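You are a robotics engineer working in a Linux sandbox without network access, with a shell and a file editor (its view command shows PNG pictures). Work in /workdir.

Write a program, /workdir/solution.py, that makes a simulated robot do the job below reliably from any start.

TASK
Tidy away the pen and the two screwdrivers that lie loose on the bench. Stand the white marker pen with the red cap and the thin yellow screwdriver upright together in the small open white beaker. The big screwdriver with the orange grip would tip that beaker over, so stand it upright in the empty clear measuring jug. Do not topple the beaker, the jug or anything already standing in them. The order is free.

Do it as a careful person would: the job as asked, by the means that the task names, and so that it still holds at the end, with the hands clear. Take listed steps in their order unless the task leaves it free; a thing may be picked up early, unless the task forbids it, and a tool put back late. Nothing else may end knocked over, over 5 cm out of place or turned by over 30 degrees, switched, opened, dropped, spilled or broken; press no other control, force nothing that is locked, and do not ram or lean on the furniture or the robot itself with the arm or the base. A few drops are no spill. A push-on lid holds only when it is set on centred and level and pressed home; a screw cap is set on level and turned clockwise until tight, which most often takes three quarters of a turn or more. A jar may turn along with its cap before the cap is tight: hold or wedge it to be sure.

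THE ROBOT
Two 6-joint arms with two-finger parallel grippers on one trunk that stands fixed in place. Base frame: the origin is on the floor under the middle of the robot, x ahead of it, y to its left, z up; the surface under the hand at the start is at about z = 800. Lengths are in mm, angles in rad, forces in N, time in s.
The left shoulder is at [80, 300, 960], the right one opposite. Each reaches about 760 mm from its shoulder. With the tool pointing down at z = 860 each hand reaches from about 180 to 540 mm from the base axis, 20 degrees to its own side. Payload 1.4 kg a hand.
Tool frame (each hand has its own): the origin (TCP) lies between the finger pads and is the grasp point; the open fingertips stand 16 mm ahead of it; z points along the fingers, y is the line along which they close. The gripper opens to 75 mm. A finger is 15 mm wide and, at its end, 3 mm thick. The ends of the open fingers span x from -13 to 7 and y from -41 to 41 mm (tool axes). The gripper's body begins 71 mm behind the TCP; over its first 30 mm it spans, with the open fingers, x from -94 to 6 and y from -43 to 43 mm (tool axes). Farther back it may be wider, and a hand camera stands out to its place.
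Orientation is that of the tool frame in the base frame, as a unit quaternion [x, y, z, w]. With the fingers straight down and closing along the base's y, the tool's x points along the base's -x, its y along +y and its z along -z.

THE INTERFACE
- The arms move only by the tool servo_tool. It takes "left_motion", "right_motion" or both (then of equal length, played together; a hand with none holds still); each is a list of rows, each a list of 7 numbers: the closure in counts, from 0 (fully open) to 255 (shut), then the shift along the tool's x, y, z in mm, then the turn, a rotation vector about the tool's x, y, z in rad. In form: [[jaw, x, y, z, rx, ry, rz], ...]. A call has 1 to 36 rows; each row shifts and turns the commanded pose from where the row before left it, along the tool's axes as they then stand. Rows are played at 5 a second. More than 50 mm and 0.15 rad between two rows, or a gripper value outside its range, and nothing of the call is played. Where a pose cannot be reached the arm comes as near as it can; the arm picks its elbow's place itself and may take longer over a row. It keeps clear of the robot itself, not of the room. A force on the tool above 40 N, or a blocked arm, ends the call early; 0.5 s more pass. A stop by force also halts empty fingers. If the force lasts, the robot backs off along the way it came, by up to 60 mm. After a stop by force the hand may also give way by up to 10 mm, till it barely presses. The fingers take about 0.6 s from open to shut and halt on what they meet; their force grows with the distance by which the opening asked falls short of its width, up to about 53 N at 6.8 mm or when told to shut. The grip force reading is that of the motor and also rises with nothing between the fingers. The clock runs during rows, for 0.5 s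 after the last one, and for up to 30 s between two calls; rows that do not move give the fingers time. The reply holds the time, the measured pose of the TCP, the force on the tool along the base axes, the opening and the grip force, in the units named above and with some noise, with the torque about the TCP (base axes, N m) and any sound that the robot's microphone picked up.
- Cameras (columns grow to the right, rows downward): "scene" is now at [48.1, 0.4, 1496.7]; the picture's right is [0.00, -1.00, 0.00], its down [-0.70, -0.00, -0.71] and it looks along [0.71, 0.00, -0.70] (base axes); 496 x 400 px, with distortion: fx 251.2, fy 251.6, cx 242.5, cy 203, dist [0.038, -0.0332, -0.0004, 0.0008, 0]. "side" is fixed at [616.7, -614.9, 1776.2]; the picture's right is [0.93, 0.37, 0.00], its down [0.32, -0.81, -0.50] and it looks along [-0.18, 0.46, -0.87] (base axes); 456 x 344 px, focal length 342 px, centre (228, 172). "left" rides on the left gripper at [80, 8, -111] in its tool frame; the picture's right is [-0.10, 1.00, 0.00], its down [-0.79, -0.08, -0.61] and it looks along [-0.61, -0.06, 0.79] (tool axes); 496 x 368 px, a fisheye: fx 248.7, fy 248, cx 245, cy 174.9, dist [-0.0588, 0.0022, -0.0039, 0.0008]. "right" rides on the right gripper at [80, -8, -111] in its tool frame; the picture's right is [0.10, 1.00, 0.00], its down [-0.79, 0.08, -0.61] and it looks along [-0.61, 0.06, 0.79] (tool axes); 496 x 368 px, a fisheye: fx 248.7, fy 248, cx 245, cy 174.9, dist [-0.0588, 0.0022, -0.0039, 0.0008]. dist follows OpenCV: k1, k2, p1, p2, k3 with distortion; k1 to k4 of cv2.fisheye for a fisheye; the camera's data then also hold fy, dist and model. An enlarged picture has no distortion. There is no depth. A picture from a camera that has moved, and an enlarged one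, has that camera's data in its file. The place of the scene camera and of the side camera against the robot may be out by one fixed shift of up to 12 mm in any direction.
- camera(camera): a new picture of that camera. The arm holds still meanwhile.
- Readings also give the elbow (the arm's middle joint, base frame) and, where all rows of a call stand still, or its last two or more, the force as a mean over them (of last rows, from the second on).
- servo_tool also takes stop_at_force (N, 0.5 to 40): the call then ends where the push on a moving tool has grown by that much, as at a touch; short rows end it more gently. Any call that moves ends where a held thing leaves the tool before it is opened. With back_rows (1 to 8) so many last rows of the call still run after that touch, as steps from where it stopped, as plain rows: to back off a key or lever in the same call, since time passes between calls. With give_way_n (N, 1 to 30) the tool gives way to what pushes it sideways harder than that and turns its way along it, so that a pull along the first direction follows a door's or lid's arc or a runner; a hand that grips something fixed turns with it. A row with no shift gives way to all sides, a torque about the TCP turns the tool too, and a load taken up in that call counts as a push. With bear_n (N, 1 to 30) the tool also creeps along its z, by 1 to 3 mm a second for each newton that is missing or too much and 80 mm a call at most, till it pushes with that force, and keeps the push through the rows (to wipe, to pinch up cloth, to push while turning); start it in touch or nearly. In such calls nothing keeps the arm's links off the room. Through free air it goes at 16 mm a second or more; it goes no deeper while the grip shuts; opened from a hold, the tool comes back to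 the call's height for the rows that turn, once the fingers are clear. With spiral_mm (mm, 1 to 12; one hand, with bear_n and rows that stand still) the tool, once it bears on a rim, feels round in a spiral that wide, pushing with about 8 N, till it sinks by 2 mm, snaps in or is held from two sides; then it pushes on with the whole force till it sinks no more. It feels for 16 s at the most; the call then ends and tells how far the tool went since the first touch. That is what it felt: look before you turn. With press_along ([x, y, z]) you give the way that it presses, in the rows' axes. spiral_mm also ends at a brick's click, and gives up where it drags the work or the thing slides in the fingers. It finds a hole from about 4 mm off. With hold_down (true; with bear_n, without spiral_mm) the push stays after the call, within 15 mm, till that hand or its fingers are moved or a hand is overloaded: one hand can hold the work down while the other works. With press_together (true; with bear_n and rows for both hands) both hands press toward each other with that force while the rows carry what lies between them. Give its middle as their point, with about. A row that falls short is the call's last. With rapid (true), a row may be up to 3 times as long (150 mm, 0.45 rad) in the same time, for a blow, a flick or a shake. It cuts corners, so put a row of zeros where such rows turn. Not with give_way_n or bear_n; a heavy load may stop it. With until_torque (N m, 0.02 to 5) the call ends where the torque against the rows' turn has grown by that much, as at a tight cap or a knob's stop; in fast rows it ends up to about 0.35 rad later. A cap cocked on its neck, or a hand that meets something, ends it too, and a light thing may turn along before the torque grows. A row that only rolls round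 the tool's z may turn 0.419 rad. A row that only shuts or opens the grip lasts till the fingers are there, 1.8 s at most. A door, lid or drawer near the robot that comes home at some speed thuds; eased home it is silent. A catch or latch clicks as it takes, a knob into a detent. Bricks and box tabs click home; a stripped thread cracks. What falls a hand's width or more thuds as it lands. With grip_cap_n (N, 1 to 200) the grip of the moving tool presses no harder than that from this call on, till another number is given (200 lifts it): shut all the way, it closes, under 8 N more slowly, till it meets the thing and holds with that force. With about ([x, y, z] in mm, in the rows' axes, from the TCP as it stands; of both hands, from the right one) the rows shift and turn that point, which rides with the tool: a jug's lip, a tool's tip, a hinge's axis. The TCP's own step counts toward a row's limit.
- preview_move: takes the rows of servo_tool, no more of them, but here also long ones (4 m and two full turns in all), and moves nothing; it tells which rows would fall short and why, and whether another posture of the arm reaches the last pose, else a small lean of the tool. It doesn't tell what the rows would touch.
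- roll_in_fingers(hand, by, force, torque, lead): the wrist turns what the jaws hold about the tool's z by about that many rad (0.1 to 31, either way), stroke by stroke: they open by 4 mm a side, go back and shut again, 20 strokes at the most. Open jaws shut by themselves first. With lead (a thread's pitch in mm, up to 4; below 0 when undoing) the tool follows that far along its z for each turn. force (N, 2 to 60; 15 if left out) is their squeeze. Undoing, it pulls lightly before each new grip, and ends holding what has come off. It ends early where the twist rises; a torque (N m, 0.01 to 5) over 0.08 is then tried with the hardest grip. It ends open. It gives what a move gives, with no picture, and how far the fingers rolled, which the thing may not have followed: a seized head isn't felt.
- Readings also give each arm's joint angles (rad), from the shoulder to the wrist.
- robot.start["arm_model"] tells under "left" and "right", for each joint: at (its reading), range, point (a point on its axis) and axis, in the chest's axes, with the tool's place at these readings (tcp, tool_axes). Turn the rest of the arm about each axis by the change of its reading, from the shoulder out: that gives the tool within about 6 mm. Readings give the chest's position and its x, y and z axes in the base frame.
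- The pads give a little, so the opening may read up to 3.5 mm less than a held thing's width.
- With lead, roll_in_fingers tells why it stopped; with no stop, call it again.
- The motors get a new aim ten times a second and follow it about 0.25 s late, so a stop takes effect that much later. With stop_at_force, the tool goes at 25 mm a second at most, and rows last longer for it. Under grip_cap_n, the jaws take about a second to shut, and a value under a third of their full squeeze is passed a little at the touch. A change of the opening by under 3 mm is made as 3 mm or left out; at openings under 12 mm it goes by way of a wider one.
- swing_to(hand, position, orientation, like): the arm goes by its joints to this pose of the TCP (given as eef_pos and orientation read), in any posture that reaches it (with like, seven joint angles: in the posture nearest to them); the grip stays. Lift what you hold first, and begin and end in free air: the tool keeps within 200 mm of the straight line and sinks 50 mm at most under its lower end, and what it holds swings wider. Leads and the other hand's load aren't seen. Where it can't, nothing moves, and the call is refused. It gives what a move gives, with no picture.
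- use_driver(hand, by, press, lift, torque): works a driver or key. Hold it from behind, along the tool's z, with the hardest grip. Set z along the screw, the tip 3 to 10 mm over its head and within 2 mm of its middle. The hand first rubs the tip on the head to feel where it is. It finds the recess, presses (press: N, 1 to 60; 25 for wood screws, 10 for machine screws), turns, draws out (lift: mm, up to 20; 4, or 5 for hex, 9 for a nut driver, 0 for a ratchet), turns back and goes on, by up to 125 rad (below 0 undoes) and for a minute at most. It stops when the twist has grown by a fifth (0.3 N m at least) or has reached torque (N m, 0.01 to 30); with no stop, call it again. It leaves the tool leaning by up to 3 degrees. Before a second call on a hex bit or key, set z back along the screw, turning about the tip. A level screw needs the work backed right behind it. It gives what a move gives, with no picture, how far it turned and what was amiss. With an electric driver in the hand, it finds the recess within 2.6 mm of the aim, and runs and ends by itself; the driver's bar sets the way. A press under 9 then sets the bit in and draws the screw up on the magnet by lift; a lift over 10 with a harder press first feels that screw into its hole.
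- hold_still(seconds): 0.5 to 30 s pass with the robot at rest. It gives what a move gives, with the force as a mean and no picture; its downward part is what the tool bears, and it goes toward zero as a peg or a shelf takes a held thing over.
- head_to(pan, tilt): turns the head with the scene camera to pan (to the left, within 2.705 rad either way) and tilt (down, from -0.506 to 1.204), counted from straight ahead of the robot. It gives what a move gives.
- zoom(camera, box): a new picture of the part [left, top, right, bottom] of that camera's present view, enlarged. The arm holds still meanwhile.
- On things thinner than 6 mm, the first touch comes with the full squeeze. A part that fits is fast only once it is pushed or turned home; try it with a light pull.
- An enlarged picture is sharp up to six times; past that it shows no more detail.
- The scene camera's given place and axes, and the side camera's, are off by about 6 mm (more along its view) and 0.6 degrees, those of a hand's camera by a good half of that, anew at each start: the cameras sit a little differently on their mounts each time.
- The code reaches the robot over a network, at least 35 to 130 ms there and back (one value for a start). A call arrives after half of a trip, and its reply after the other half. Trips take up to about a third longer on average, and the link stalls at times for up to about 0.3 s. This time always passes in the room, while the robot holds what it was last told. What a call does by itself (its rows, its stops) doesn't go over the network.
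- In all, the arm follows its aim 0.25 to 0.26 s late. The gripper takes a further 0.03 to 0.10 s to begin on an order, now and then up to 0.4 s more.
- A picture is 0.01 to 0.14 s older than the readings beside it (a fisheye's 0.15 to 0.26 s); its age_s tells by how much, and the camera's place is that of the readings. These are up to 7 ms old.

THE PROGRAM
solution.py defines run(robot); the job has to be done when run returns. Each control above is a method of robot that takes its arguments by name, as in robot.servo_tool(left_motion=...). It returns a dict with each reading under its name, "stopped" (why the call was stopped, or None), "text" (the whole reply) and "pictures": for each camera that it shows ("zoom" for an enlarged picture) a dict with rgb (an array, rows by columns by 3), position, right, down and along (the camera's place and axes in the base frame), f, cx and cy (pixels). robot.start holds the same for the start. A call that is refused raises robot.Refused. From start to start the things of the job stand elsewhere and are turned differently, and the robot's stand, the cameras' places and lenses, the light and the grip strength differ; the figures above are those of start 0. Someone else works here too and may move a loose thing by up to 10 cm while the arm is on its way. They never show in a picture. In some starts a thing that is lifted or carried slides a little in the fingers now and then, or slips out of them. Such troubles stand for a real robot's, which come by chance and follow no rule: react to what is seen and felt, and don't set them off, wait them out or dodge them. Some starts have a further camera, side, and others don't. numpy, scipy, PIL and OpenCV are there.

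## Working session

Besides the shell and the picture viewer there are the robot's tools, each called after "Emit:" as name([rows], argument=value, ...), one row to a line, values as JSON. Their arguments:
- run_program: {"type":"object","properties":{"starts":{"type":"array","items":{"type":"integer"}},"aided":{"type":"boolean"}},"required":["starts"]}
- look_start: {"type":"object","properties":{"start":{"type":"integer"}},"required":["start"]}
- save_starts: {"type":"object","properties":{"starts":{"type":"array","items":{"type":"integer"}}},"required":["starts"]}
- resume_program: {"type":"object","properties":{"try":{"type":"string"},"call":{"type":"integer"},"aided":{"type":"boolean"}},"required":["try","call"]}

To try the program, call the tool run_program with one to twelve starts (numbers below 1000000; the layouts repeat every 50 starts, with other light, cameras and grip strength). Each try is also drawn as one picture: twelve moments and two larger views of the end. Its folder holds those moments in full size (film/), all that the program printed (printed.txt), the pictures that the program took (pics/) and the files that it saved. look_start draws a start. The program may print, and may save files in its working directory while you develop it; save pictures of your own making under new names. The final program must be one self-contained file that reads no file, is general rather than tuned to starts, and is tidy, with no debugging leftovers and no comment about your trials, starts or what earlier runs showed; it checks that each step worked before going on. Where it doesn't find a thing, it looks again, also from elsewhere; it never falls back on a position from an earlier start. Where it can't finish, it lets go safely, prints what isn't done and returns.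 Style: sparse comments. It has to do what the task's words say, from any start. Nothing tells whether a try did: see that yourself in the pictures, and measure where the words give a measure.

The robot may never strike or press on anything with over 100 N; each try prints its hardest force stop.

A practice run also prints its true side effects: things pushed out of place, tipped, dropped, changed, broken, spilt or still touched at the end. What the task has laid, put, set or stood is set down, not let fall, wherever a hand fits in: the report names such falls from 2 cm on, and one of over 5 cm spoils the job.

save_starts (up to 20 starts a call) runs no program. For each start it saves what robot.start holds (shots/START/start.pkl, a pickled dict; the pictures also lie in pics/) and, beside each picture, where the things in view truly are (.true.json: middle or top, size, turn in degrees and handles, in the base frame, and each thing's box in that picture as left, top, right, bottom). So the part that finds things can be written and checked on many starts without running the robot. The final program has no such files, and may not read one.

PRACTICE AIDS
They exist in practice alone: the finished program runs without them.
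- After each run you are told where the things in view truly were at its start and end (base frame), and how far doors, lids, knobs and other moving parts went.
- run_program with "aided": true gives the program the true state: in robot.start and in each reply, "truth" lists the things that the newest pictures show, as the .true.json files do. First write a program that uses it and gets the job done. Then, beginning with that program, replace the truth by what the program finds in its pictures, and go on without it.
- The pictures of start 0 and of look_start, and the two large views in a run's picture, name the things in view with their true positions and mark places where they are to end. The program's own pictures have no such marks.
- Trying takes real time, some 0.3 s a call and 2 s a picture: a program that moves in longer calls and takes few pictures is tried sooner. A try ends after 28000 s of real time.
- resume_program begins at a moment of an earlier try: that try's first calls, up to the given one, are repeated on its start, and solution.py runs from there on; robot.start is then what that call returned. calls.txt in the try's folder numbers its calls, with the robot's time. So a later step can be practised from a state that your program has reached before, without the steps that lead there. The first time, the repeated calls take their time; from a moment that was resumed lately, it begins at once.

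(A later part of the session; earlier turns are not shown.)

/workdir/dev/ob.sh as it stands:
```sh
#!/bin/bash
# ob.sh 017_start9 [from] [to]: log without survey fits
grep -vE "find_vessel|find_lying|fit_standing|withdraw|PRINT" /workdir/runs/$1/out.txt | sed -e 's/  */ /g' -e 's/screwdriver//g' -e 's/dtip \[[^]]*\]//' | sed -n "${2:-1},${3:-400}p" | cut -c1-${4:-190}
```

```bash
cd /workdir/dev; cat p4_job.py; cat p5_dev.py
```

```text
# ---------------------------------------------------------------- the job

HEAD_POSES = ((0.0, 1.0), (0.5, 0.9), (-0.5, 0.9), (0.0, 0.75))
LOOKOUT_HEADINGS = (-0.5, 0.3)
LOOKOUT_JOINTS = (0.3, 1.1, 1.5, np.pi / 2, 0.0)
SURE, LIKELY = 0.55, 0.35  # qualities of a fit


class Miss(Setback):
    """Worth another go with the rod still in hand."""


class Job:
    def __init__(self, robot):
        self.robot = robot
        self.arms = {hand: Arm(robot, hand) for hand in SIDE}
        self.world = World(self.arms)
        self.scene = None
        self.head = None
        self.scene_shift = np.zeros(3)  # brings what the scene camera sees in line with one arm's readings
        self.lined_up_with = None
        self.setbacks = Counter()
        self.meant_to_stand = {}  # rods by name, counted from their vessel's foot
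        self.laid_anew = Counter()

    # moving

    def go(self, arm, P, R):
        goal = inverse(arm.hand, P, R)
        if joint_margin(goal) < 0.02:
            raise Setback(f"a pose is out of the {arm.hand} arm's reach")
        held = arm.held if arm.loaded else None
        for q in self.world.route(arm.hand, arm.q, goal, max(arm.width, arm.opening), held):
            arm.swing(q, 30 if held else 40)

    def unfold(self):
        for arm in self.arms.values():
            with suppress(Setback):
                for q in (arm.q - (0, 0.3, 0, 0, 0, 0), np.r_[arm.q[0], PARKED[1:]], PARKED):
                    arm.swing(q)
            self.park(arm)

    def park(self, arm):
        for _ in range(4):
            if arm.parked:
                return
            try:
                self.go(arm, *forward(arm.hand, PARKED)[:2])
            except Setback:
                with suppress(Setback):
                    arm.shift(50 * UP)

    # looking

    def look_from_head(self, pose):
        if pose != self.head:
            self.robot.head_to(pan=pose[0], tilt=pose[1])
            self.head, self.scene = pose, View(self.robot, "scene", self.scene_shift)
            self.world.eye = self.scene.whole.eye
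        return self.scene

    def look_from_hand(self, arm):
        arm.rest()
        return View(self.robot, arm.hand)

    def views(self):
        """Ever further places to look at the bench from."""
        for pose in HEAD_POSES:
            yield self.look_from_head(pose)
        for arm in self.arms.values():
            for heading in LOOKOUT_HEADINGS:
                with suppress(Setback):
                    self.go(arm, *forward(arm.hand, np.r_[heading, LOOKOUT_JOINTS])[:2])
                    yield self.look_from_hand(arm)
            self.park(arm)

    def line_up_scene(self, arm, by):
        by = by * (1, 1, 0)
        self.scene_shift += by
        self.world.shift(by)
        self.lined_up_with = arm

    @staticmethod
    def find_vessel(view, pictures, kind):
        found = sorted((f for p in pictures for f in search_vessel(p, kind)), key=lambda f: -f[1])
        for guess, quality in found[:3]:
            if quality > LIKELY:
                picture = view.close_up(guess.corners(), 0.4 * kind.rim_radius)
                vessel, quality = fit_vessel(picture, guess)
                if quality > SURE:
                    return replace(vessel, handle=find_handle(picture, vessel)) if kind.name == "jug" else vessel
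        return None

    @staticmethod
    def find_lying(view, pictures, shape):
        found = sorted((f for p in pictures for f in search_rod(p, shape)), key=lambda f: -f[1])
        for guess, quality in found[:3]:
            if quality > LIKELY:
                rod, quality = fit_either_way(view.close_up(guess.balls()[0], 20), guess, 6)
                if quality > SURE:
                    return rod
        return None

    def find_standing(self, view, shape):
        vessel = self.world.vessels.get(shape.goes_in)
        if vessel is None or shape.name not in self.meant_to_stand:
            return None
        picture = view.close_up(np.vstack([vessel.corners(), vessel.corners()[:8] + shape.length * UP]))
        rod, quality = fit_standing([picture], self.meant_to_stand[shape.name].moved(vessel.foot), vessel)
        return rod if quality > LIKELY and vessel.holds(rod) else None

    def survey(self):
        """Finds everything afresh, looking from elsewhere for what it misses."""
        world = self.world
        if self.lined_up_with:
            self.line_up_scene(None, -self.scene_shift)
        missing = {thing.name: thing for thing in (BEAKER, JUG, *SHAPES)}
        first_pictures = None
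        for view in self.views():
            pictures = view.tiles()
            first_pictures = first_pictures or pictures
            for name, kind in list(missing.items()):
                if isinstance(kind, Vessel):
                    known, thing = world.vessels, self.find_vessel(view, pictures, kind)
                else:
                    known, thing = world.rods, self.find_standing(view, kind) or self.find_lying(view, pictures, kind)
                if thing:
                    known[name] = thing
                    del missing[name]
            if not missing:
                break
        for arm in self.arms.values():
            self.park(arm)
        self.look_from_head(HEAD_POSES[0])
        world.keep_off = []
        for name in missing:
            world.rods.pop(name, None)
            world.vessels.pop(name, None)
        world.bench = BenchMap(first_pictures, [*world.rods.values(), *world.vessels.values()])

    def see_in_hand(self, arm):
        """Finds with the hand's camera how the rod has slid or skewed in the fingers."""
        held, picture = arm.held, self.look_from_hand(arm).whole
        if not arm.loaded:
            raise Setback(f"the {held.shape.name} is not in the fingers")
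        guess, across = held.moved(arm.P, arm.R), arm.R[:, 1]
        rod, quality = fit_rod([picture], guess, held.pinch, [9 * guess.axis, 2 * across],
                               rad(4) * np.cross(guess.axis, across),
                               [(0, held.pinch - 4), (held.pinch + 4, held.shape.length)])
        if quality > LIKELY:
            arm.held = rod.relative_to(arm.P, arm.R)

    def check_vessel(self, name, picture):
        """Brings a vessel's place up to date and raises Miss if it has moved. Tells whether it is in sight."""
        world, old = self.world, self.world.vessels[name]
        vessel, quality = fit_vessel(picture, old, 6)
        if quality < LIKELY:
            wide = self.scene.close_up(old.corners() + 100 * unit((old.corners() - old.foot) * (1, 1, 0)))
            vessel = self.find_vessel(self.scene, [wide], old)
            if vessel is None:
                return False
        by = vessel.foot - old.foot
        world.rods.update({rod.shape.name: rod.moved(by) for rod in world.standing_in(old)})
        world.vessels[name] = vessel
        if np.linalg.norm(by) > 0.6 * vessel.rim_radius:
            raise Miss(f"the {name} has moved")
        return True

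    def post_lookout(self, arm):
        """Brings the free hand to where its camera sees the held rod and its vessel."""
        helper, vessel = self.arms[OTHER[arm.hand]], self.world.vessels[arm.held.shape.goes_in]
        helper.opening = FULL_OPENING
        for pose in self.world.lookouts(helper.hand, vessel, arm.held.moved(arm.P, arm.R))[:12:3]:
            with suppress(Setback):
                self.go(helper, *pose)
                if aim_camera(self.look_from_hand(helper).close_up(vessel.corners(), 35), vessel)[1] > LIKELY:
                    return

    def pictures_of(self, name, rod, helper):
        """Pictures of a vessel and a rod from the head and from the free hand, as far as they show the vessel."""
        points = np.vstack([rod.balls()[0], self.world.vessels[name].corners()])
        ahead = self.scene.close_up(points)
        if not self.check_vessel(name, ahead):
            return []
        aside, quality = aim_camera(View(self.robot, helper.hand).close_up(points, 25), self.world.vessels[name])
        return [ahead, aside] if quality > LIKELY else [ahead]

    def locate(self, arm, held, doubt):
        """Measures the held rod against its vessel, so that the errors of arms and cameras cancel.

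        Returns the rod in the tool frame as it reads, or None, and the number of views that showed it.
        """
        world, name, s = self.world, held.shape.goes_in, held.pinch
        guess = held.moved(arm.P - arm.droop * UP, arm.R)
        pictures = self.pictures_of(name, guess, self.arms[OTHER[arm.hand]])
        if not pictures:
            return None, 0
        rod, quality = fit_held(pictures, guess, s, world.vessels[name], doubt)
        if quality < LIKELY:
            return None, 0
        for other in world.standing_in(world.vessels[name]) if doubt > 8 else ():
            refit, quality = fit_standing(pictures, other, world.vessels[name])
            world.rods[other.shape.name] = refit if quality > SURE else other
        error = guess.at(s) - rod.at(s)
        self.line_up_scene(arm, error)
        arm.droop += error[2]
        return rod.moved(error).relative_to(arm.P - (arm.droop - error[2]) * UP, arm.R), len(pictures)

    # taking hold

    def choose_grasp(self, rod):
        grasp = self.world.direct_grasp(rod)
        if grasp is None or (grasp.total > 3 and self.laid_anew[rod.shape.name] < 2):
            other = self.world.turning_grasp(rod)
            if other and (grasp is None or other.total + 1 < grasp.total):
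                grasp = other
        if grasp is None:
            raise Setback(f"no way to take hold of the {rod.shape.name}")
        return grasp

    def safe_lift(self, grasp):
        """How high to come in over a rod: higher near other things while this arm's error is still unknown."""
        lift = APPROACH
        while self.lined_up_with is not self.arms[grasp.hand] and lift < 150:
            q, higher = (inverse(grasp.hand, grasp.P + h * UP, grasp.R) for h in (lift, lift + 25))
            balls = arm_balls(grasp.hand, q, grasp_opening(grasp.rod.shape))
            if self.world.gap(grasp.hand, *balls, (grasp.rod.shape.name,)) > 25 or joint_margin(higher) < 0.05:
                break
            lift += 25
        return lift

    def come_over(self, rod):
        """Brings an open hand over the rod, correcting the grasp by that hand's own camera."""
        world, name, opening = self.world, rod.shape.name, grasp_opening(rod.shape)
        grasp = self.choose_grasp(rod)
        for _ in range(7):
            arm, lift, s = self.arms[grasp.hand], self.safe_lift(grasp), grasp.held.pinch
            self.park(self.arms[OTHER[grasp.hand]])
            arm.opening = opening
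            self.go(arm, grasp.P + lift * UP, grasp.R)
            arm.settle(grasp.P + lift * UP, 2.5)
            picture = self.look_from_hand(arm).whole
            seen, quality = fit_lying(picture, grasp.rod, 13)
            elsewhere, its_quality = best_fit(search_rod(picture, grasp.rod.shape))
            if its_quality > quality + 0.1:
                seen, quality = elsewhere, its_quality
            error, askew = seen.at(s) - grasp.rod.at(s), np.arccos(min(seen.axis @ grasp.rod.axis, 1))
            if quality < SURE or np.linalg.norm(error[:2]) > 30 + 10 * self.setbacks[name] or askew > rad(15):
                raise Setback(f"the {name} is not where it was")
            self.line_up_scene(arm, error)
            world.rods[name] = seen.reversed() if seen.shape.turned else seen
            grasp = grasp.following(seen)
            if world.stance_cost(arm.hand, grasp.P, grasp.R, opening, (name,), 0.03) > grasp.cost + 2:
                grasp = self.choose_grasp(world.rods[name])
            elif lift == APPROACH and np.linalg.norm(error) < 6 and askew < rad(4):
                arm.straight(arm.aim[0] + error, grasp.R)
                return grasp
        raise Setback(f"the hand doesn't come to rest over the {name}")

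    def pick(self, arm, grasp):
        shape, s = grasp.rod.shape, grasp.held.pinch
        if arm.descend(grasp.P) > 16:
            raise Setback(f"the fingers met something beside the {shape.name}")
        rod, quality = fit_lying(self.look_from_hand(arm).whole, grasp.rod.moved((arm.P - grasp.P) * UP), 7)
        lying = rod.relative_to(arm.P, arm.R)
        if quality < LIKELY or abs(lying.pinch - s) > 10 or abs(lying.at(s)[1]) > 10:
            raise Setback(f"the {shape.name} is not between the fingers")
        arm.set_opening(0)
        if not 1.2 * shape.radius < arm.width < 2 * shape.radius + 7:
            arm.let_go(grasp_opening(shape))
            raise Setback(f"the fingers missed the {shape.name}")
        axis = unit(lying.axis * (1, 0, 1))
        arm.held = Rod(shape, lying.at(lying.pinch) * (1, 0, 1) - lying.pinch * axis, axis)
        arm.straight(arm.P + 45 * UP, step=15)
        self.see_in_hand(arm)

    # setting down

    def lay(self, arm, P, R):
        self.go(arm, P + 45 * UP, R)
        self.see_in_hand(arm)
        axis = R @ arm.held.axis
        arm.straight(arm.aim[0], turn_between(axis, unit(axis * (1, 1, 0))) @ R)
        arm.descend(P)
        self.world.rods[arm.held.shape.name] = arm.held.moved(arm.P, arm.R)
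        arm.shift(4 * UP)
        arm.let_go(grasp_opening(arm.held.shape))

    def foot_as_read(self, arm):
        return self.world.vessels[arm.held.shape.goes_in].foot + arm.droop * UP

    def bring_over_vessel(self, arm):
        """Plans how to stand the held rod up, and brings its tip over the vessel by way of a look from close by."""
        shape = arm.held.shape
        hover = self.world.vessels[shape.goes_in].depth + HOVER + 10
        seen, arm.droop = None, 4.0
        for _ in range(4):
            placing = self.world.placing(arm.hand, seen or arm.held, arm.R if seen else None)
            if placing is None:
                raise Setback(f"no way to stand the {shape.name} up from this grasp")
            P, R = placing.pose(self.foot_as_read(arm), hover)
            if seen and angle_between(arm.R, R) < rad(20):
                self.go(arm, P, R)
                return placing
            stand_off = P - 45 * unit(R[:, 2] * (1, 1, 0))
            self.go(arm, stand_off if joint_margin(inverse(arm.hand, stand_off, R)) > 0.05 else P, R)
            if not seen:
                self.post_lookout(arm)
            self.see_in_hand(arm)
            seen, _ = self.locate(arm, arm.held, 15)
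        raise Miss(f"the {shape.name} is not seen well at the {shape.goes_in}")

    def steer(self, arm, placing, height):
        """Brings the rod onto its way into the vessel at this height. Returns the number of views that confirm it."""
        vessel = self.world.vessels[arm.held.shape.goes_in]
        inside = height < vessel.depth
        for _ in range(3 if inside else 6):
            seen, views = self.locate(arm, placing.held, 4 if inside else 8)
            if seen is None:
                break
            placing.held = seen
            P, R = placing.pose(self.foot_as_read(arm), height)
            tip_off = P + R @ seen.tip - arm.P - arm.R @ seen.tip
            if np.linalg.norm(tip_off) < 1.8 + 0.03 * vessel.rim_radius and np.linalg.norm(P - arm.P) < 6:
                return views
            if joint_margin(inverse(arm.hand, P, R)) < 0.03:
                break
            arm.straight(arm.aim[0] + P - arm.P, R @ arm.R.T @ arm.aim[1], 12)
            arm.settle(P, 1.5, 2 if inside else 6)
        return 0

    def lower_in(self, arm, placing):
        """Lowers the rod in stages, each checked by sight, till its tip stands on the vessel's floor."""
        shape, vessel = arm.held.shape, self.world.vessels[arm.held.shape.goes_in]
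        if not (views := self.steer(arm, placing, vessel.depth + HOVER)):
            raise Miss(f"the {shape.name} doesn't come to rest over the {vessel.name}")
        above = arm.P
        try:
            for height in (0.55 * vessel.depth, 7):
                if arm.descend(placing.pose(self.foot_as_read(arm), 0)[0], placing.way, height) > height + 4:
                    if views > 1 or height > 7:
                        raise Miss(f"the {shape.name} met something on its way into the {vessel.name}")
                self.steer(arm, placing, height)
            if arm.descend(placing.pose(self.foot_as_read(arm), 0)[0], placing.way, 0 if views > 1 else -16) > 6:
                raise Miss(f"the {shape.name} doesn't reach the floor of the {vessel.name}")
            self.locate(arm, placing.held, 4)
        except Setback:
            if arm.loaded:
                arm.straight(above + 15 * placing.way, step=12)
            raise

    def stand(self, arm):
        world, shape = self.world, arm.held.shape
        for goes_left in (2, 1, 0):
            try:
                placing = self.bring_over_vessel(arm)
                self.meant_to_stand[shape.name] = placing.rod
                self.lower_in(arm, placing)
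                break
            except Miss:
                if not goes_left:
                    raise
        vessel = world.vessels[shape.goes_in]
        world.rods[shape.name] = placing.rod.moved(vessel.foot)
        world.keep_off = [replace(vessel, height=shape.length + 3, rim_radius=vessel.rim_radius + 26, handle=None)]
        arm.let_go(release_opening(shape))

    def put_back(self, arm, grasp):
        for _ in range(4):
            if arm.loaded:
                with suppress(Setback):
                    return self.lay(arm, grasp.P, grasp.R)
                with suppress(Setback):
                    arm.shift(30 * UP)

    def withdraw(self, arm):
        with suppress(Setback):
            if arm.opening == 0:
                arm.let_go(arm.width + 10)
            arm.rise(85)
        self.park(arm)

    def handle(self, rod):
        """Stands a lying rod up or, if it lies badly for that, lays it down in a better way."""
        try:
            grasp = self.come_over(rod)
            arm = self.arms[grasp.hand]
            try:
                self.pick(arm, grasp)
                if grasp.lay_at:
                    self.laid_anew[rod.shape.name] += 1
                    self.lay(arm, *grasp.lay_at)
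                else:
                    self.stand(arm)
            finally:
                self.put_back(arm, grasp)
        finally:
            for arm in self.arms.values():
                if not arm.parked:
                    self.withdraw(arm)

    def left_to_do(self):
        standing = [rod.shape.name for vessel in self.world.vessels.values()
                    for rod in self.world.standing_in(vessel) if rod.shape.goes_in == vessel.name]
        return [shape for shape in SHAPES if shape.name not in standing]


def run(robot):
    job = Job(robot)
    job.unfold()
    job.survey()
    for _ in range(18):
        ready = [shape for shape in job.left_to_do()
                 if shape.name in job.world.rods and shape.goes_in in job.world.vessels and job.setbacks[shape.name] < 5]
        if not ready:
            break
        shape = min(ready, key=lambda s: job.setbacks[s.name] // 2 + 9 * (s is THIN and PEN in ready))
        try:
            job.handle(job.world.rods[shape.name])
        except Setback as setback:
            job.setbacks[shape.name] += 1
            print(f"Setback: {setback}.")
        job.survey()
    undone = job.left_to_do()
    for shape in undone:
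        print(f"Not done: the {shape.name} is not seen standing in the {shape.goes_in}.")
    if not undone:
        print("Done: the pen and the thin screwdriver stand in the beaker, the big screwdriver in the jug.")


# ======== dev only
import pickle, sys, time, traceback
_out = open('out.txt', 'w', buffering=1)
_LOG = []; _T = {}; _S = dict(t=0.0, robot=None, job=None, calls=0)
_N = {'marker pen': 'marker pen', 'thin screwdriver': 'precision driver', 'big screwdriver': 'cross screwdriver', 'beaker': 'concentrate beaker', 'jug': 'measuring jug'}
np.set_printoptions(precision=1, suppress=True, linewidth=200)
_print = print
def log(*a): _print(f"[{_S['t']:6.1f} #{_S['calls']}]", *a, file=_out)
def print(*a): log('PRINT', *a); _print(*a)
class _Robot:
    def __init__(s, r): s.r = r; s.start = r.start; s.Refused = r.Refused
    def __getattr__(s, n):
        f = getattr(s.r, n)
        def g(**k):
            rep = f(**k); _S['calls'] += 1; _S['t'] = rep.get('time', _S['t'])
            for t in rep.get('truth') or []: _T[t['name']] = t
            if rep.get('stopped'): log('STOP', rep['stopped'])
            return rep
        return g
def _small(p):
    d = dict(p.data); d['rgb'] = cv2.imencode('.jpg', d['rgb'], [cv2.IMWRITE_JPEG_QUALITY, 97, cv2.IMWRITE_JPEG_SAMPLING_FACTOR, cv2.IMWRITE_JPEG_SAMPLING_FACTOR_444])[1]; d['position'] = p.eye; d['right'], d['down'], d['along'] = p.axes; return d
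def _who():
    names = [f.name for f in traceback.extract_stack()]
    return None if any(n.startswith('search_') for n in names) else [n for n in names if n in vars(Job) or n in ('fit_standing',)][-1]
_fr, _fv = fit_rod, fit_vessel
def _pack(r): return (r.shape.name, r.shape.turned, r.tip, r.axis)
def fit_rod(pictures, guess, pivot, *a, **k):
    r, q = _fr(pictures, guess, pivot, *a, **k); w = _who()
    if w:
        t = _T.get(_N[r.shape.name]); c = r.at(r.shape.length / 2 - 6 * (r.shape.name == BIG.name) * (-1 if r.shape.turned else 1)); e = ''
        if t: e = f"err {c - t['centre']}"
        if t and w == 'locate':
            v = _S['job'].world.vessels[r.shape.goes_in]; tv = _T[_N[v.name]]
            e = f"relerr {c - t['centre'] - (v.foot - tv['centre'] + (14 * level(rad(tv['yaw'])) if v.name == 'jug' else 0)) * (1, 1, 0)} tip {r.tip - v.foot} ax {np.round(r.axis[:2], 2).tolist()} views {len(pictures)}"
        log('   ', w, r.shape.name, f'q {q:.2f}', 'd', r.at(pivot) - guess.at(pivot), f'ang {np.degrees(np.arccos(min(1, r.axis @ guess.axis))):.1f}', e, f'#{len(_LOG)}')
        _LOG.append(dict(tag=w, pic=_small(pictures[0]), more=[_small(p) for p in pictures[1:]], guess=_pack(guess), fit=_pack(r), q=q, pivot=pivot, truth=dict(_T), t=_S['t'], arms={h: (a.P, a.R, a.width) for h, a in _S['job'].arms.items()},
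                         vessels={n: (n, v.foot, v.handle) for n, v in _S['job'].world.vessels.items()}))
    return r, q
_ac = aim_camera
def aim_camera(picture, vessel):
    p, q = _ac(picture, vessel)
    log('    aim_camera', vessel.name, f'q {q:.2f}', 'turn', np.degrees(Rotation.from_matrix(picture.axes.T @ p.axes).as_rotvec()), f'range {np.linalg.norm(p.eye - picture.eye):.1f}', f'#{len(_LOG)}')
    _LOG.append(dict(tag='aim_camera', pic=_small(p), raw=(picture.eye, picture.axes), vessel=(vessel.name, vessel.foot, vessel.handle), q=q, truth=dict(_T), t=_S['t']))
    return p, q
def fit_vessel(picture, guess, *a, **k):
    v, q = _fv(picture, guess, *a, **k); w = _who()
    if w:
        t = _T.get(_N[v.name]); e = ''
        if t: e = 'err ' + str((v.foot - t['centre'] + (14 * level(rad(t['yaw'])) if v.name == 'jug' else 0))[:2])
        log('   ', w, v.name, f'q {q:.2f}', 'd', v.foot - guess.foot, 'at', v.foot, e, f'#{len(_LOG)}')
        _LOG.append(dict(tag=w, pic=_small(picture), vessel=(v.name, v.foot, v.handle), q=q, truth=dict(_T), t=_S['t']))
    return v, q
def _trace(cls, name, show=None):
    f = getattr(cls, name)
    def g(self, *a, **k):
        t0 = time.process_time()
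        try: r = f(self, *a, **k)
        except Setback as e: log(name, 'SETBACK', e); raise
        log(name, show(self, r, *a) if show else '', f'({time.process_time() - t0:.1f}s)'); return r
    setattr(cls, name, g)
_trace(Job, 'choose_grasp', lambda s, g, rod: f'{rod.shape.name} {g.hand} turned={g.rod.shape.turned} slant {np.degrees(g.slant):.0f} cost {g.cost:.2f} later {g.later_cost:.2f} lay {g.lay_at[0] if g.lay_at else None}')
_trace(World, 'placing', None) if 0 else None
_trace(Job, 'survey', lambda s, r: f'left {[x.name for x in s.left_to_do()]} shift {s.scene_shift}')
_trace(Job, 'pick', lambda s, _, arm, g: f'pinch {arm.held.pinch:.1f} at {arm.held.at(arm.held.pinch)} axis {np.round(arm.held.axis, 2).tolist()} w {arm.width}')
_trace(Job, 'steer', lambda s, n, arm, p, h: f'{h:.0f} views {n} droop {arm.droop:.1f}')
_trace(Job, 'bring_over_vessel', lambda s, p, arm: f'pinch {arm.held.pinch:.1f} droop {arm.droop:.1f} cost {p.cost:.2f} spot {p.rod.tip} axis {np.round(p.rod.axis, 2).tolist()} way {np.round(p.way, 2).tolist()} z {np.round(arm.R[:, 2], 2).tolist()} shift {s.scene_shift}')
_trace(Arm, 'descend', lambda s, h, P, *a: f'height {h:.1f} off {s.P - P} lag {s.aim[0] - s.P}')
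_trace(Arm, 'set_opening', lambda s, _, o: f'{o:.0f} -> width {s.width}')
_trace(Job, 'withdraw', lambda s, _, arm: f'{arm.hand} parked {arm.parked}')
for _n in ('come_over', 'lay', 'lower_in', 'stand'): _trace(Job, _n)
_init = Job.__init__
def _i(self, robot): _init(self, robot); _S['job'] = self
Job.__init__ = _i
_bm = BenchMap.__init__
def _b(self, pictures, things):
    _bm(self, pictures, things)
    _LOG.append(dict(tag='map', pics=[_small(p) for p in pictures], t=_S['t'], things=[_pack(t) if isinstance(t, Rod) else (t.name, t.foot, t.handle) for t in things], truth=dict(_T)))
BenchMap.__init__ = _b
_run = run
def run(robot):
    try: _run(_Robot(robot))
    except Exception: log('CRASH', traceback.format_exc()); _print('CRASH')
    finally: pickle.dump(_LOG, open('log.pkl', 'wb'))
```

```bash
cd /workdir/dev; ./ob.sh 018_start14 1 400 200
```

```text
[ 13.6 #15] survey left ['marker pen', 'thin ', 'big '] shift [0. 0. 0.] (4.0s)
[ 13.6 #15] choose_grasp marker pen left turned=False slant 5 cost 0.00 later 1.01 lay None (1.7s)
[ 27.6 #19] come_over marker pen q -0.00 d [ 0. -0. -0.] ang 0.0 err [47.5 63.6 -1. ] #9
[ 27.6 #19] come_over SETBACK the marker pen is not where it was
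[ 36.4 #28] survey left ['marker pen', 'thin ', 'big '] shift [0. 0. 0.] (4.0s)
[ 36.4 #28] choose_grasp marker pen left turned=False slant 12 cost 0.00 later 0.88 lay None (2.1s)
[ 51.5 #32] come_over marker pen q 0.90 d [ 1.4 -2.5 8.2] ang 2.8 err [0.5 2. 7.2] #19
[ 58.6 #41] come_over marker pen q 0.91 d [0.2 0.7 0.5] ang 0.1 err [0.7 2.6 7.6] #20
[ 60.1 #42] come_over (3.4s)
[ 67.9 #51] descend height -5.9 off [ 0.8 -0.3 -5.9] lag [ -2. 2.7 -12.4] (0.0s)
[ 68.7 #53] pick marker pen q 0.98 d [ 2.5 -1.9 2.3] ang 0.7 err [3. 0.7 4. ] #21
[ 70.5 #54] set_opening 0 -> width 16.8 (0.0s)
[ 73.0 #57] see_in_hand marker pen q 0.99 d [-0.4 0.2 0. ] ang 0.3 err [2.9 0.6 5. ] #22
[ 73.0 #57] pick pinch 106.8 at [ 0. -0.3 5.7] axis [-0.98, -0.0, -0.19] w 16.8 (0.3s)
[ 89.2 #64] aim_camera beaker q 0.82 turn [ 2.7 -0.3 0. ] range 11.0 #23
[ 90.2 #66] see_in_hand marker pen q 0.37 d [ 1. 0.8 -6.5] ang 0.6 err [ 5.1 19. -6.6] #24
[ 90.2 #67] check_vessel beaker q 0.97 d [-1.3 0. 0. ] at [567.7 21.6 800. ] err [-1.3 1.6] #25
[ 90.2 #69] aim_camera beaker q 0.79 turn [ 2.6 -0.5 -0. ] range 8.0 #26
[ 90.2 #69] locate marker pen q 0.67 d [-5.7 -7.4 10.6] ang 14.3 relerr [ 0.5 -1.4 0.1] tip [ -7.7 10.4 105.3] ax [-0.01, 0.14] views 2 #27
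[ 92.9 #70] bring_over_vessel pinch 113.4 droop -6.6 cost 0.84 spot [ 1.5 -2.6 3. ] axis [0.05, -0.09, 0.99] way [-0.02, 0.04, 1.0] z [0.25, -0.82, -0.52] shift [6. 5.2 0. ] (1.2s)
[ 92.9 #71] check_vessel beaker q 0.93 d [-0.3 -0.2 0. ] at [573.1 28.7 800. ] err [4.1 8.7] #28
[ 92.9 #73] aim_camera beaker q 0.80 turn [ 2.1 -0.1 -0.4] range 2.7 #29
[ 92.9 #73] locate marker pen q 0.72 d [ 4.7 0.6 -3.2] ang 0.3 relerr [ 1.6 -1.1 -0.8] tip [ 2.9 4. 94.1] ax [0.05, -0.09] views 2 #30
[ 94.5 #75] check_vessel beaker q 0.93 d [2.2 0. 0. ] at [570.5 28.1 800. ] err [1.5 8.1] #31
[ 94.5 #77] aim_camera beaker q 0.74 turn [ 1.9 -0.4 -0.3] range 5.7 #32
[ 94.5 #77] locate marker pen q 0.72 d [ 2.1 -0.5 -2.1] ang 0.2 relerr [ 1. -1.8 -2.3] tip [-0.1 1.1 83.7] ax [0.06, -0.1] views 2 #33
[ 94.5 #77] steer 83 views 2 droop -1.3 (0.7s)
[ 98.8 #81] descend height 35.2 off [-1.7 1.6 35.2] lag [ 0.6 -1.2 -0.7] (0.0s)
[ 98.8 #82] check_vessel beaker q 0.92 d [-0.4 0.3 0. ] at [568. 28.9 800. ] err [-1. 8.9] #34
[ 98.8 #84] aim_camera beaker q 0.71 turn [ 2.5 -0.1 -1.2] range 5.6 #35
[ 98.8 #84] locate marker pen q 0.77 d [-1. 1.6 0.8] ang 2.0 relerr [-0.7 -1.4 -1.9] tip [-4.5 -0.8 39.1] ax [0.09, -0.08] views 2 #36
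[ 102.0 #88] check_vessel beaker q 0.93 d [ 0.3 -0.1 0. ] at [569.2 27.2 800. ] err [0.2 7.2] #37
[ 102.0 #90] aim_camera beaker q 0.70 turn [ 2.9 0.1 -1.2] range 7.2 #38
[ 102.0 #90] locate marker pen q 0.81 d [-1.5 1. 0.5] ang 0.9 relerr [-1.9 -1.7 -1.4] tip [-4. -1.5 36.5] ax [0.08, -0.08] views 2 #39
[ 104.3 #93] check_vessel beaker q 0.94 d [-0.6 -0. 0. ] at [570.2 26.1 800. ] err [1.2 6.1] #40
[ 104.3 #95] aim_camera beaker q 0.71 turn [ 2.5 -0.2 -0.6] range 6.4 #41
[ 104.3 #95] locate marker pen q 0.73 d [ 1. 0.8 -0.2] ang 1.0 relerr [ 0.3 -0.7 -1.6] tip [ 4.9 -2.2 39.2] ax [0.04, -0.08] views 2 #42
[ 107.1 #98] steer 36 views 0 droop -2.3 (1.0s)
[ 109.9 #101] descend height 6.3 off [0.2 0.2 6.3] lag [-0.2 -0.9 -7.3] (0.0s)
[ 109.9 #102] check_vessel beaker q 0.93 d [ 0.7 -0.3 0. ] at [569.9 25. 800. ] err [0.9 5. ] #43
[ 109.9 #104] aim_camera beaker q 0.70 turn [ 2.4 -0.2 -0.4] range 8.7 #44
[ 109.9 #104] locate marker pen q 0.87 d [-1.6 -2.8 1.9] ang 2.2 relerr [-2. -1.9 0.5] tip [ 1.7 -1.7 11.5] ax [0.03, -0.12] views 2 #45
[ 109.9 #104] steer 7 views 2 droop -4.2 (0.4s)
[ 112.9 #107] descend height 1.9 off [ 1.7 -1.9 1.9] lag [ -1.9 1.1 -11.3] (0.0s)
[ 112.9 #108] check_vessel beaker q 0.94 d [ 1.4 -1.2 0. ] at [572.8 26.7 800. ] err [1.8 7.7] #46
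[ 112.9 #110] aim_camera beaker q 0.71 turn [ 2. -0.4 -0.4] range 5.7 #47
[ 112.9 #110] locate marker pen q 0.86 d [-0.3 -1.4 -2.3] ang 1.1 relerr [-1. -1. -2.2] tip [6.1 0.2 3. ] ax [0.01, -0.14] views 2 #48
[ 112.9 #110] lower_in (2.4s)
[ 115.0 #111] set_opening 45 -> width 45.5 (0.0s)
[ 115.0 #111] stand (3.7s)
[ 135.3 #123] survey left ['thin ', 'big '] shift [0. 0. 0.] (3.2s)
[ 135.3 #123] choose_grasp thin  left turned=False slant 0 cost 0.00 later 6.04 lay [435.6 114.4 816. ] (10.8s)
[ 157.6 #127] come_over thin  q 0.92 d [ 3.2 -4.7 1.6] ang 1.7 err [ 2.5 -1. 2. ] #58
[ 158.7 #128] come_over (11.2s)
[ 165.6 #136] descend height 0.3 off [-0.5 0.2 0.3] lag [ -1.7 1. -15.4] (0.0s)
[ 166.4 #138] pick thin  q 0.95 d [ 1.8 -2.4 -2.4] ang 0.3 err [ 4.3 -3.4 0. ] #59
[ 168.2 #139] set_opening 0 -> width 10.6 (0.0s)
[ 170.9 #142] see_in_hand thin  q 0.83 d [-0.5 -0.1 0. ] ang 0.2 err [ 5. -3. 0.9] #60
[ 170.9 #142] pick pinch 85.1 at [ 0. -0.5 13. ] axis [-1.0, -0.0, 0.01] w 10.6 (0.3s)
[ 174.9 #145] see_in_hand thin  q 0.89 d [0. 0. 0.] ang 0.3 err [ 1.5 -3.9 -0.8] #61
[ 182.0 #153] descend height 0.6 off [-0.2 -0.2 0.6] lag [ -1. 2.2 -13.6] (0.0s)
[ 184.3 #155] set_opening 41 -> width 40.6 (0.0s)
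[ 184.3 #155] lay (0.2s)
[ 195.7 #165] survey left ['thin ', 'big '] shift [0. 0. 0.] (2.9s)
[ 195.7 #165] choose_grasp thin  left turned=False slant 12 cost 0.00 later 6.31 lay None (12.9s)
[ 222.3 #170] come_over thin  q 0.96 d [ 2.3 -4.4 3.6] ang 1.2 err [ 1.4 -1.3 4. ] #71
[ 223.7 #171] come_over (13.5s)
[ 229.8 #178] descend height -0.5 off [-0.7 0.1 -0.5] lag [ -0.5 1.4 -12.2] (0.0s)
[ 230.6 #180] pick thin  q 0.99 d [ 1.2 -1. 1.4] ang 0.0 err [ 2.6 -2.3 4.9] #72
[ 232.5 #181] set_opening 0 -> width 10.6 (0.0s)
[ 235.1 #184] see_in_hand thin  q 0.78 d [-0.4 -0. 0. ] ang 0.5 err [ 2.4 -1.7 5.3] #73
[ 235.1 #184] pick pinch 104.5 at [ 0. -0.4 10.4] axis [-0.98, -0.01, -0.2] w 10.6 (0.3s)
[ 254.8 #192] aim_camera beaker q 0.69 turn [ 2.5 -0.6 0.7] range 7.3 #74
[ 255.9 #194] see_in_hand thin  q 0.76 d [-0.2 0.1 -1.2] ang 0.2 err [ 4.4 0.2 -1.2] #75
[ 255.9 #195] check_vessel beaker q 0.89 d [-0.2 0.2 0. ] at [572.6 18.1 800. ] err [ 1.6 -0.9] #76
[ 255.9 #197] aim_camera beaker q 0.68 turn [ 2.1 -0.9 1. ] range 6.3 #77
[ 255.9 #197] locate thin  q 0.76 d [-1. -1.8 5.6] ang 1.1 relerr [ 1.1 -0.2 0.5] tip [ 1.7 39.3 102.6] ax [0.08, -0.1] views 2 #78
[ 258.3 #198] bring_over_vessel pinch 105.6 droop -1.6 cost 5.94 spot [ 7. 12.1 3. ] axis [0.07, -0.09, 0.99] way [0.06, -0.19, 1.0] z [0.08, -0.96, -0.28] shift [ 2.7 -2.5 0. ] (1.9s)
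[ 258.3 #199] check_vessel beaker q 0.88 d [ 0. -0.1 0. ] at [573.7 19.9 800. ] err [2.7 0.9] #81
[ 258.3 #201] aim_camera beaker q 0.68 turn [ 2.2 -0.6 0.6] range 6.0 #82
[ 258.3 #201] locate thin  q 0.81 d [-1.8 1.8 0.4] ang 1.6 relerr [-0. -0.1 0.5] tip [10.4 -2.6 99.3] ax [0.04, -0.09] views 2 #83
[ 264.6 #209] check_vessel beaker q 0.89 d [ 0.1 -0.2 0. ] at [575.6 17.9 800. ] err [ 4.6 -1.1] #84
[ 264.6 #211] aim_camera beaker q 0.69 turn [ 2.4 -0.4 0.9] range 5.9 #85
[ 264.6 #211] locate thin  q 0.82 d [-1.1 -1. -0.6] ang 0.9 relerr [-0.2 -0.2 1.2] tip [11.1 -3.6 83.1] ax [0.06, -0.09] views 2 #86
[ 267.4 #215] check_vessel beaker q 0.89 d [-0.4 0.3 0. ] at [576.3 19.2 800. ] err [5.3 0.2] #87
[ 267.4 #217] aim_camera beaker q 0.68 turn [ 2.2 -0.4 0.9] range 3.7 #88
[ 267.4 #217] locate thin  q 0.82 d [-0.4 -0.1 0.4] ang 0.2 relerr [-0.3 -0.9 0.8] tip [13.1 -4.6 86.6] ax [0.06, -0.08] views 2 #89
[ 267.4 #217] steer 83 views 2 droop -1.7 (1.0s)
[ 270.9 #220] descend height 35.6 off [ 2.9 -6.3 35.6] lag [-0.1 0.7 -2.4] (0.0s)
[ 270.9 #221] check_vessel beaker q 0.88 d [ 0.2 -0.4 0. ] at [576.9 18.9 800. ] err [ 5.9 -0.1] #90
[ 270.9 #223] aim_camera beaker q 0.67 turn [ 2. -0.5 1.2] range 4.9 #91
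[ 270.9 #223] locate thin  q 0.81 d [ 1.6 -1.5 -0.5] ang 2.6 relerr [ 3.6 -0. 0.3] tip [16.2 6.7 38.2] ax [0.02, -0.1] views 2 #92
[ 273.4 #226] check_vessel beaker q 0.88 d [-3.2 -1.1 0. ] at [572.1 19.3 800. ] err [4.1 2.3] #93
[ 273.4 #228] aim_camera beaker q 0.67 turn [ 2.2 -0.5 0.7] range 3.5 #94
[ 273.4 #228] locate thin  q 0.83 d [0. 0.5 0.2] ang 1.0 relerr [3.7 0. 0.1] tip [12.3 7.5 39. ] ax [0.07, -0.09] views 2 #95
[ 276.3 #232] check_vessel beaker q 0.89 d [-0.4 -0.7 0. ] at [571.7 18.2 800. ] err [4.7 1.2] #96
[ 276.3 #234] aim_camera beaker q 0.66 turn [ 2.4 -0.3 0.5] range 4.7 #97
[ 276.3 #234] locate thin  q 0.75 d [-0.5 1.9 1. ] ang 0.8 relerr [ 0.5 -0.1 1.2] tip [ 4.7 8.3 37.3] ax [0.11, -0.08] views 2 #98
[ 278.7 #236] steer 36 views 0 droop -2.4 (1.0s)
[ 283.3 #241] descend height 5.4 off [ 0.2 -1.2 5.4] lag [-0.1 1.8 -7.2] (0.0s)
[ 283.3 #242] check_vessel beaker q 0.88 d [-0.9 -0.5 0. ] at [571.3 15.8 800. ] err [ 4.3 -0.2] #99
[ 283.3 #244] aim_camera beaker q 0.62 turn [ 2.3 -0.6 1. ] range 2.0 #100
[ 283.3 #244] locate thin  q 0.72 d [ 1.7 -1.1 -1.8] ang 1.5 relerr [ 4.8 1. -0.2] tip [14. 11. 6.6] ax [0.03, -0.09] views 2 #101
[ 285.5 #247] check_vessel beaker q 0.89 d [-0.2 -0.1 0. ] at [569.3 16.8 800. ] err [2.3 0.8] #102
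[ 285.5 #249] aim_camera beaker q 0.61 turn [ 2.3 -0.5 0.5] range 6.6 #103
[ 285.5 #249] locate thin  q 0.71 d [-2.1 -0.2 2. ] ang 1.1 relerr [4.2 0.4 1.8] tip [ 8.2 11.2 10.7] ax [0.05, -0.09] views 2 #104
[ 285.5 #249] steer 7 views 2 droop -2.7 (0.6s)
[ 290.1 #254] descend height 2.2 off [0.7 0.6 2.2] lag [ -1.2 2.2 -12.7] (0.0s)
[ 290.1 #255] check_vessel beaker q 0.88 d [ 1.4 -0.3 0. ] at [572.9 16.7 800. ] err [4.9 1.7] #105
[ 290.1 #257] aim_camera beaker q 0.63 turn [ 2.2 -0.3 0.8] range 6.2 #106
[ 290.1 #257] locate thin  q 0.72 d [1.5 0.1 0.3] ang 1.0 relerr [5.9 0.5 1.6] tip [12.7 12.7 5.3] ax [0.02, -0.08] views 2 #107
[ 290.1 #257] lower_in (2.9s)
[ 292.1 #258] set_opening 32 -> width 32.3 (0.0s)
[ 292.1 #258] stand (4.9s)
[ 311.6 #269] survey left ['big '] shift [0. 0. 0.] (2.4s)
[ 311.6 #269] choose_grasp big  right turned=False slant 19 cost 0.05 later 0.10 lay None (0.5s)
[ 319.8 #273] come_over big  q 0.72 d [ 8.2 -10.9 -5. ] ang 1.5 err [ 4.2 -4.1 -3.5] #117
[ 322.4 #276] come_over big  q 0.72 d [-0.1 -2.3 -0.6] ang 0.2 err [ 4.2 -6.3 -4.1] #118
[ 324.1 #277] come_over (2.4s)
[ 329.4 #283] descend height 8.0 off [ 0.6 -0.7 8. ] lag [ -1.9 2.1 -13.6] (0.0s)
[ 330.2 #285] pick big  q 0.75 d [-0. -1. -7.9] ang 0.2 err [ 4.1 -7.4 -3.9] #119
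[ 332.2 #286] set_opening 0 -> width 32.0 (0.0s)
[ 334.8 #289] see_in_hand big  q 0.74 d [1.5 0.5 0.1] ang 1.5 err [ 3. -6.5 -2.7] #120
[ 334.8 #289] pick pinch 169.4 at [ 0. 1.6 10.8] axis [-0.95, -0.03, -0.31] w 32.0 (0.3s)
[ 356.8 #297] aim_camera jug q 0.83 turn [ 0.8 1.9 -0.5] range 8.9 #121
[ 357.9 #299] see_in_hand big  q 0.70 d [-0.4 -0.3 -1. ] ang 0.1 err [7.8 2.5 4.3] #122
[ 357.9 #300] check_vessel jug q 0.59 d [ 0.4 -0.1 0. ] at [ 487.6 -142.5 800. ] err [ 5.8 -8.9] #123
[ 357.9 #302] aim_camera jug q 0.70 turn [ 1.2 2.6 -0.2] range 3.8 #124
[ 357.9 #302] locate big  q 0.37 d [-7. -9.1 6.2] ang 2.5 relerr [-8.1 2.1 7.4] tip [-64.1 -6.1 179.5] ax [0.31, -0.14] views 2 #125
[ 362.0 #305] see_in_hand big  q 0.66 d [-0.1 0.1 -0.3] ang 0.2 err [7.8 3.1 6.2] #126
[ 362.0 #306] check_vessel jug q 0.58 d [0.1 0.1 0. ] at [ 494.7 -133.3 800. ] err [13. 0.3] #127
[ 362.0 #308] aim_camera jug q 0.72 turn [ 0.6 2.2 -1.5] range 1.2 #128
[ 362.0 #308] locate big  q 0.38 d [ 2.1 -2.3 -4.3] ang 1.8 relerr [-5. 1.7 4.8] tip [-45.2 -9.5 158.9] ax [0.31, -0.02] views 2 #129
[ 364.2 #309] bring_over_vessel pinch 170.7 droop 2.1 cost 0.42 spot [-2. 0. 11.] axis [0.29, 0.0, 0.96] way [0.01, 0.0, 1.0] z [0.81, 0.2, -0.55] shift [11.5 -2.3 0. ] (2.3s)
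[ 364.2 #310] check_vessel jug q 0.58 d [-0.5 -0.1 0. ] at [ 492.1 -131.1 800. ] err [10.3 2.4] #130
[ 364.2 #312] aim_camera jug q 0.72 turn [ 0.4 2.3 -1. ] range 2.4 #131
[ 364.2 #312] locate big  q 0.42 d [-0.6 -0.1 1. ] ang 0.9 relerr [-7.1 1.4 5.3] tip [ -6.9 0.8 170.6] ax [0.31, -0.01] views 2 #132
[ 370.6 #320] check_vessel jug q 0.57 d [-0.1 -0.2 0. ] at [ 492.6 -131.2 800. ] err [10.8 2.3] #133
[ 370.6 #322] aim_camera jug q 0.74 turn [ 0.5 2.2 -1.2] range 1.3 #134
[ 370.6 #322] locate big  q 0.41 d [ 1.3 -0.8 -1.7] ang 0.5 relerr [-5.9 2.2 4.6] tip [ -4.6 -1.7 160.3] ax [0.32, 0.0] views 2 #135
[ 374.6 #327] check_vessel jug q 0.58 d [0.2 0.4 0. ] at [ 491.5 -130. 800. ] err [9.8 3.6] #136
[ 374.6 #329] aim_camera jug q 0.73 turn [ 0.4 2.6 -0.7] range 0.5 #137
[ 374.6 #329] locate big  q 0.40 d [-1.4 -1.2 0.1] ang 0.8 relerr [-6.9 1.8 4.7] tip [ 0.8 -1.6 162. ] ax [0.28, -0.0] views 2 #138
[ 374.6 #329] steer 152 views 2 droop 2.6 (1.4s)
[ 381.2 #335] descend height 73.8 off [ 0.8 -0.1 73.8] lag [ 0.9 1.5 10.9] (0.0s)
[ 381.2 #336] check_vessel jug q 0.54 d [ 0.1 -0.2 0. ] at [ 493. -128.9 800. ] err [11.2 4.6] #139
[ 381.2 #338] aim_camera jug q 0.77 turn [ 0.2 2.4 -1.1] range 1.0 #140
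[ 381.2 #338] locate big  q 0.52 d [ 3.8 -2.1 -5.1] ang 4.2 relerr [ 2.4 0.3 -1.4] tip [16.7 -4.4 76.2] ax [0.21, 0.01] views 2 #141
[ 384.8 #342] check_vessel jug q 0.56 d [0. 0.2 0. ] at [ 489.2 -126.6 800. ] err [7.4 6.9] #142
[ 384.8 #344] aim_camera jug q 0.78 turn [ 0.1 1.3 -1.2] range 4.2 #143
[ 384.8 #344] locate big  q 0.52 d [ 1.5 -0.1 -4.1] ang 0.6 relerr [ 4.3 -0.8 -7.5] tip [ 4.8 -1.9 81.5] ax [0.27, 0.01] views 2 #144
[ 387.3 #347] check_vessel jug q 0.58 d [-0.6 -0.5 0. ] at [ 487.1 -127.1 800. ] err [5.3 6.5] #145
[ 387.3 #349] aim_camera jug q 0.77 turn [ 0.4 2.6 -0. ] range 6.1 #146
[ 387.3 #349] locate big  q 0.52 d [-5.3 2.1 3.6] ang 0.9 relerr [ 1.6 0.1 -3.4] tip [-0.6 2.8 86.6] ax [0.27, -0.0] views 2 #147
[ 387.3 #349] steer 74 views 2 droop 8.2 (1.4s)
[ 393.7 #355] descend height 7.0 off [ 0.2 -0.3 7. ] lag [ 3.2 1. -0.8] (0.0s)
[ 393.7 #356] check_vessel jug q 0.52 d [0.3 0.4 0. ] at [ 492.6 -128.8 800. ] err [10.8 4.7] #148
[ 393.7 #358] aim_camera jug q 0.80 turn [ 0.3 2.3 -1.2] range 2.5 #149
[ 393.7 #358] locate big  q 0.51 d [-0.7 -0.7 -1.8] ang 1.5 relerr [ 2.6 -0.2 -6.1] tip [ 5.7 0.3 14.2] ax [0.24, -0.01] views 2 #150
[ 396.4 #361] check_vessel jug q 0.55 d [ 0.1 -0.1 0. ] at [ 493.4 -128.2 800. ] err [11.6 5.4] #151
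[ 396.4 #363] aim_camera jug q 0.78 turn [ 0.2 1.8 -1.5] range 3.6 #152
[ 396.4 #363] locate big  q 0.52 d [-0.2 0.7 2.4] ang 0.7 relerr [ 2.1 -0.7 -5.2] tip [-0.8 -1. 20.2] ax [0.28, 0.01] views 2 #153
[ 396.4 #363] steer 7 views 2 droop 7.6 (1.0s)
[ 400.2 #367] descend height 0.3 off [1.1 0.8 0.3] lag [ 2.3 0.8 -2. ] (0.0s)
[ 400.2 #368] check_vessel jug q 0.47 d [0.1 0. 0. ] at [ 493.7 -128.9 800. ] err [11.9 4.7] #154
[ 400.2 #370] aim_camera jug q 0.83 turn [ 0.3 2.4 -1.2] range 2.2 #155
[ 400.2 #370] locate big  q 0.51 d [-0.1 -0.1 -1.3] ang 0.4 relerr [ 1.8 -0.5 -5.6] tip [-0.5 -0.9 9.9] ax [0.29, 0.01] views 2 #156
[ 400.2 #370] lower_in (4.3s)
[ 402.4 #371] set_opening 73 -> width 73.3 (0.0s)
[ 402.4 #371] stand (6.6s)
[ 420.3 #382] survey left [] shift [0. 0. 0.] (1.9s)
```

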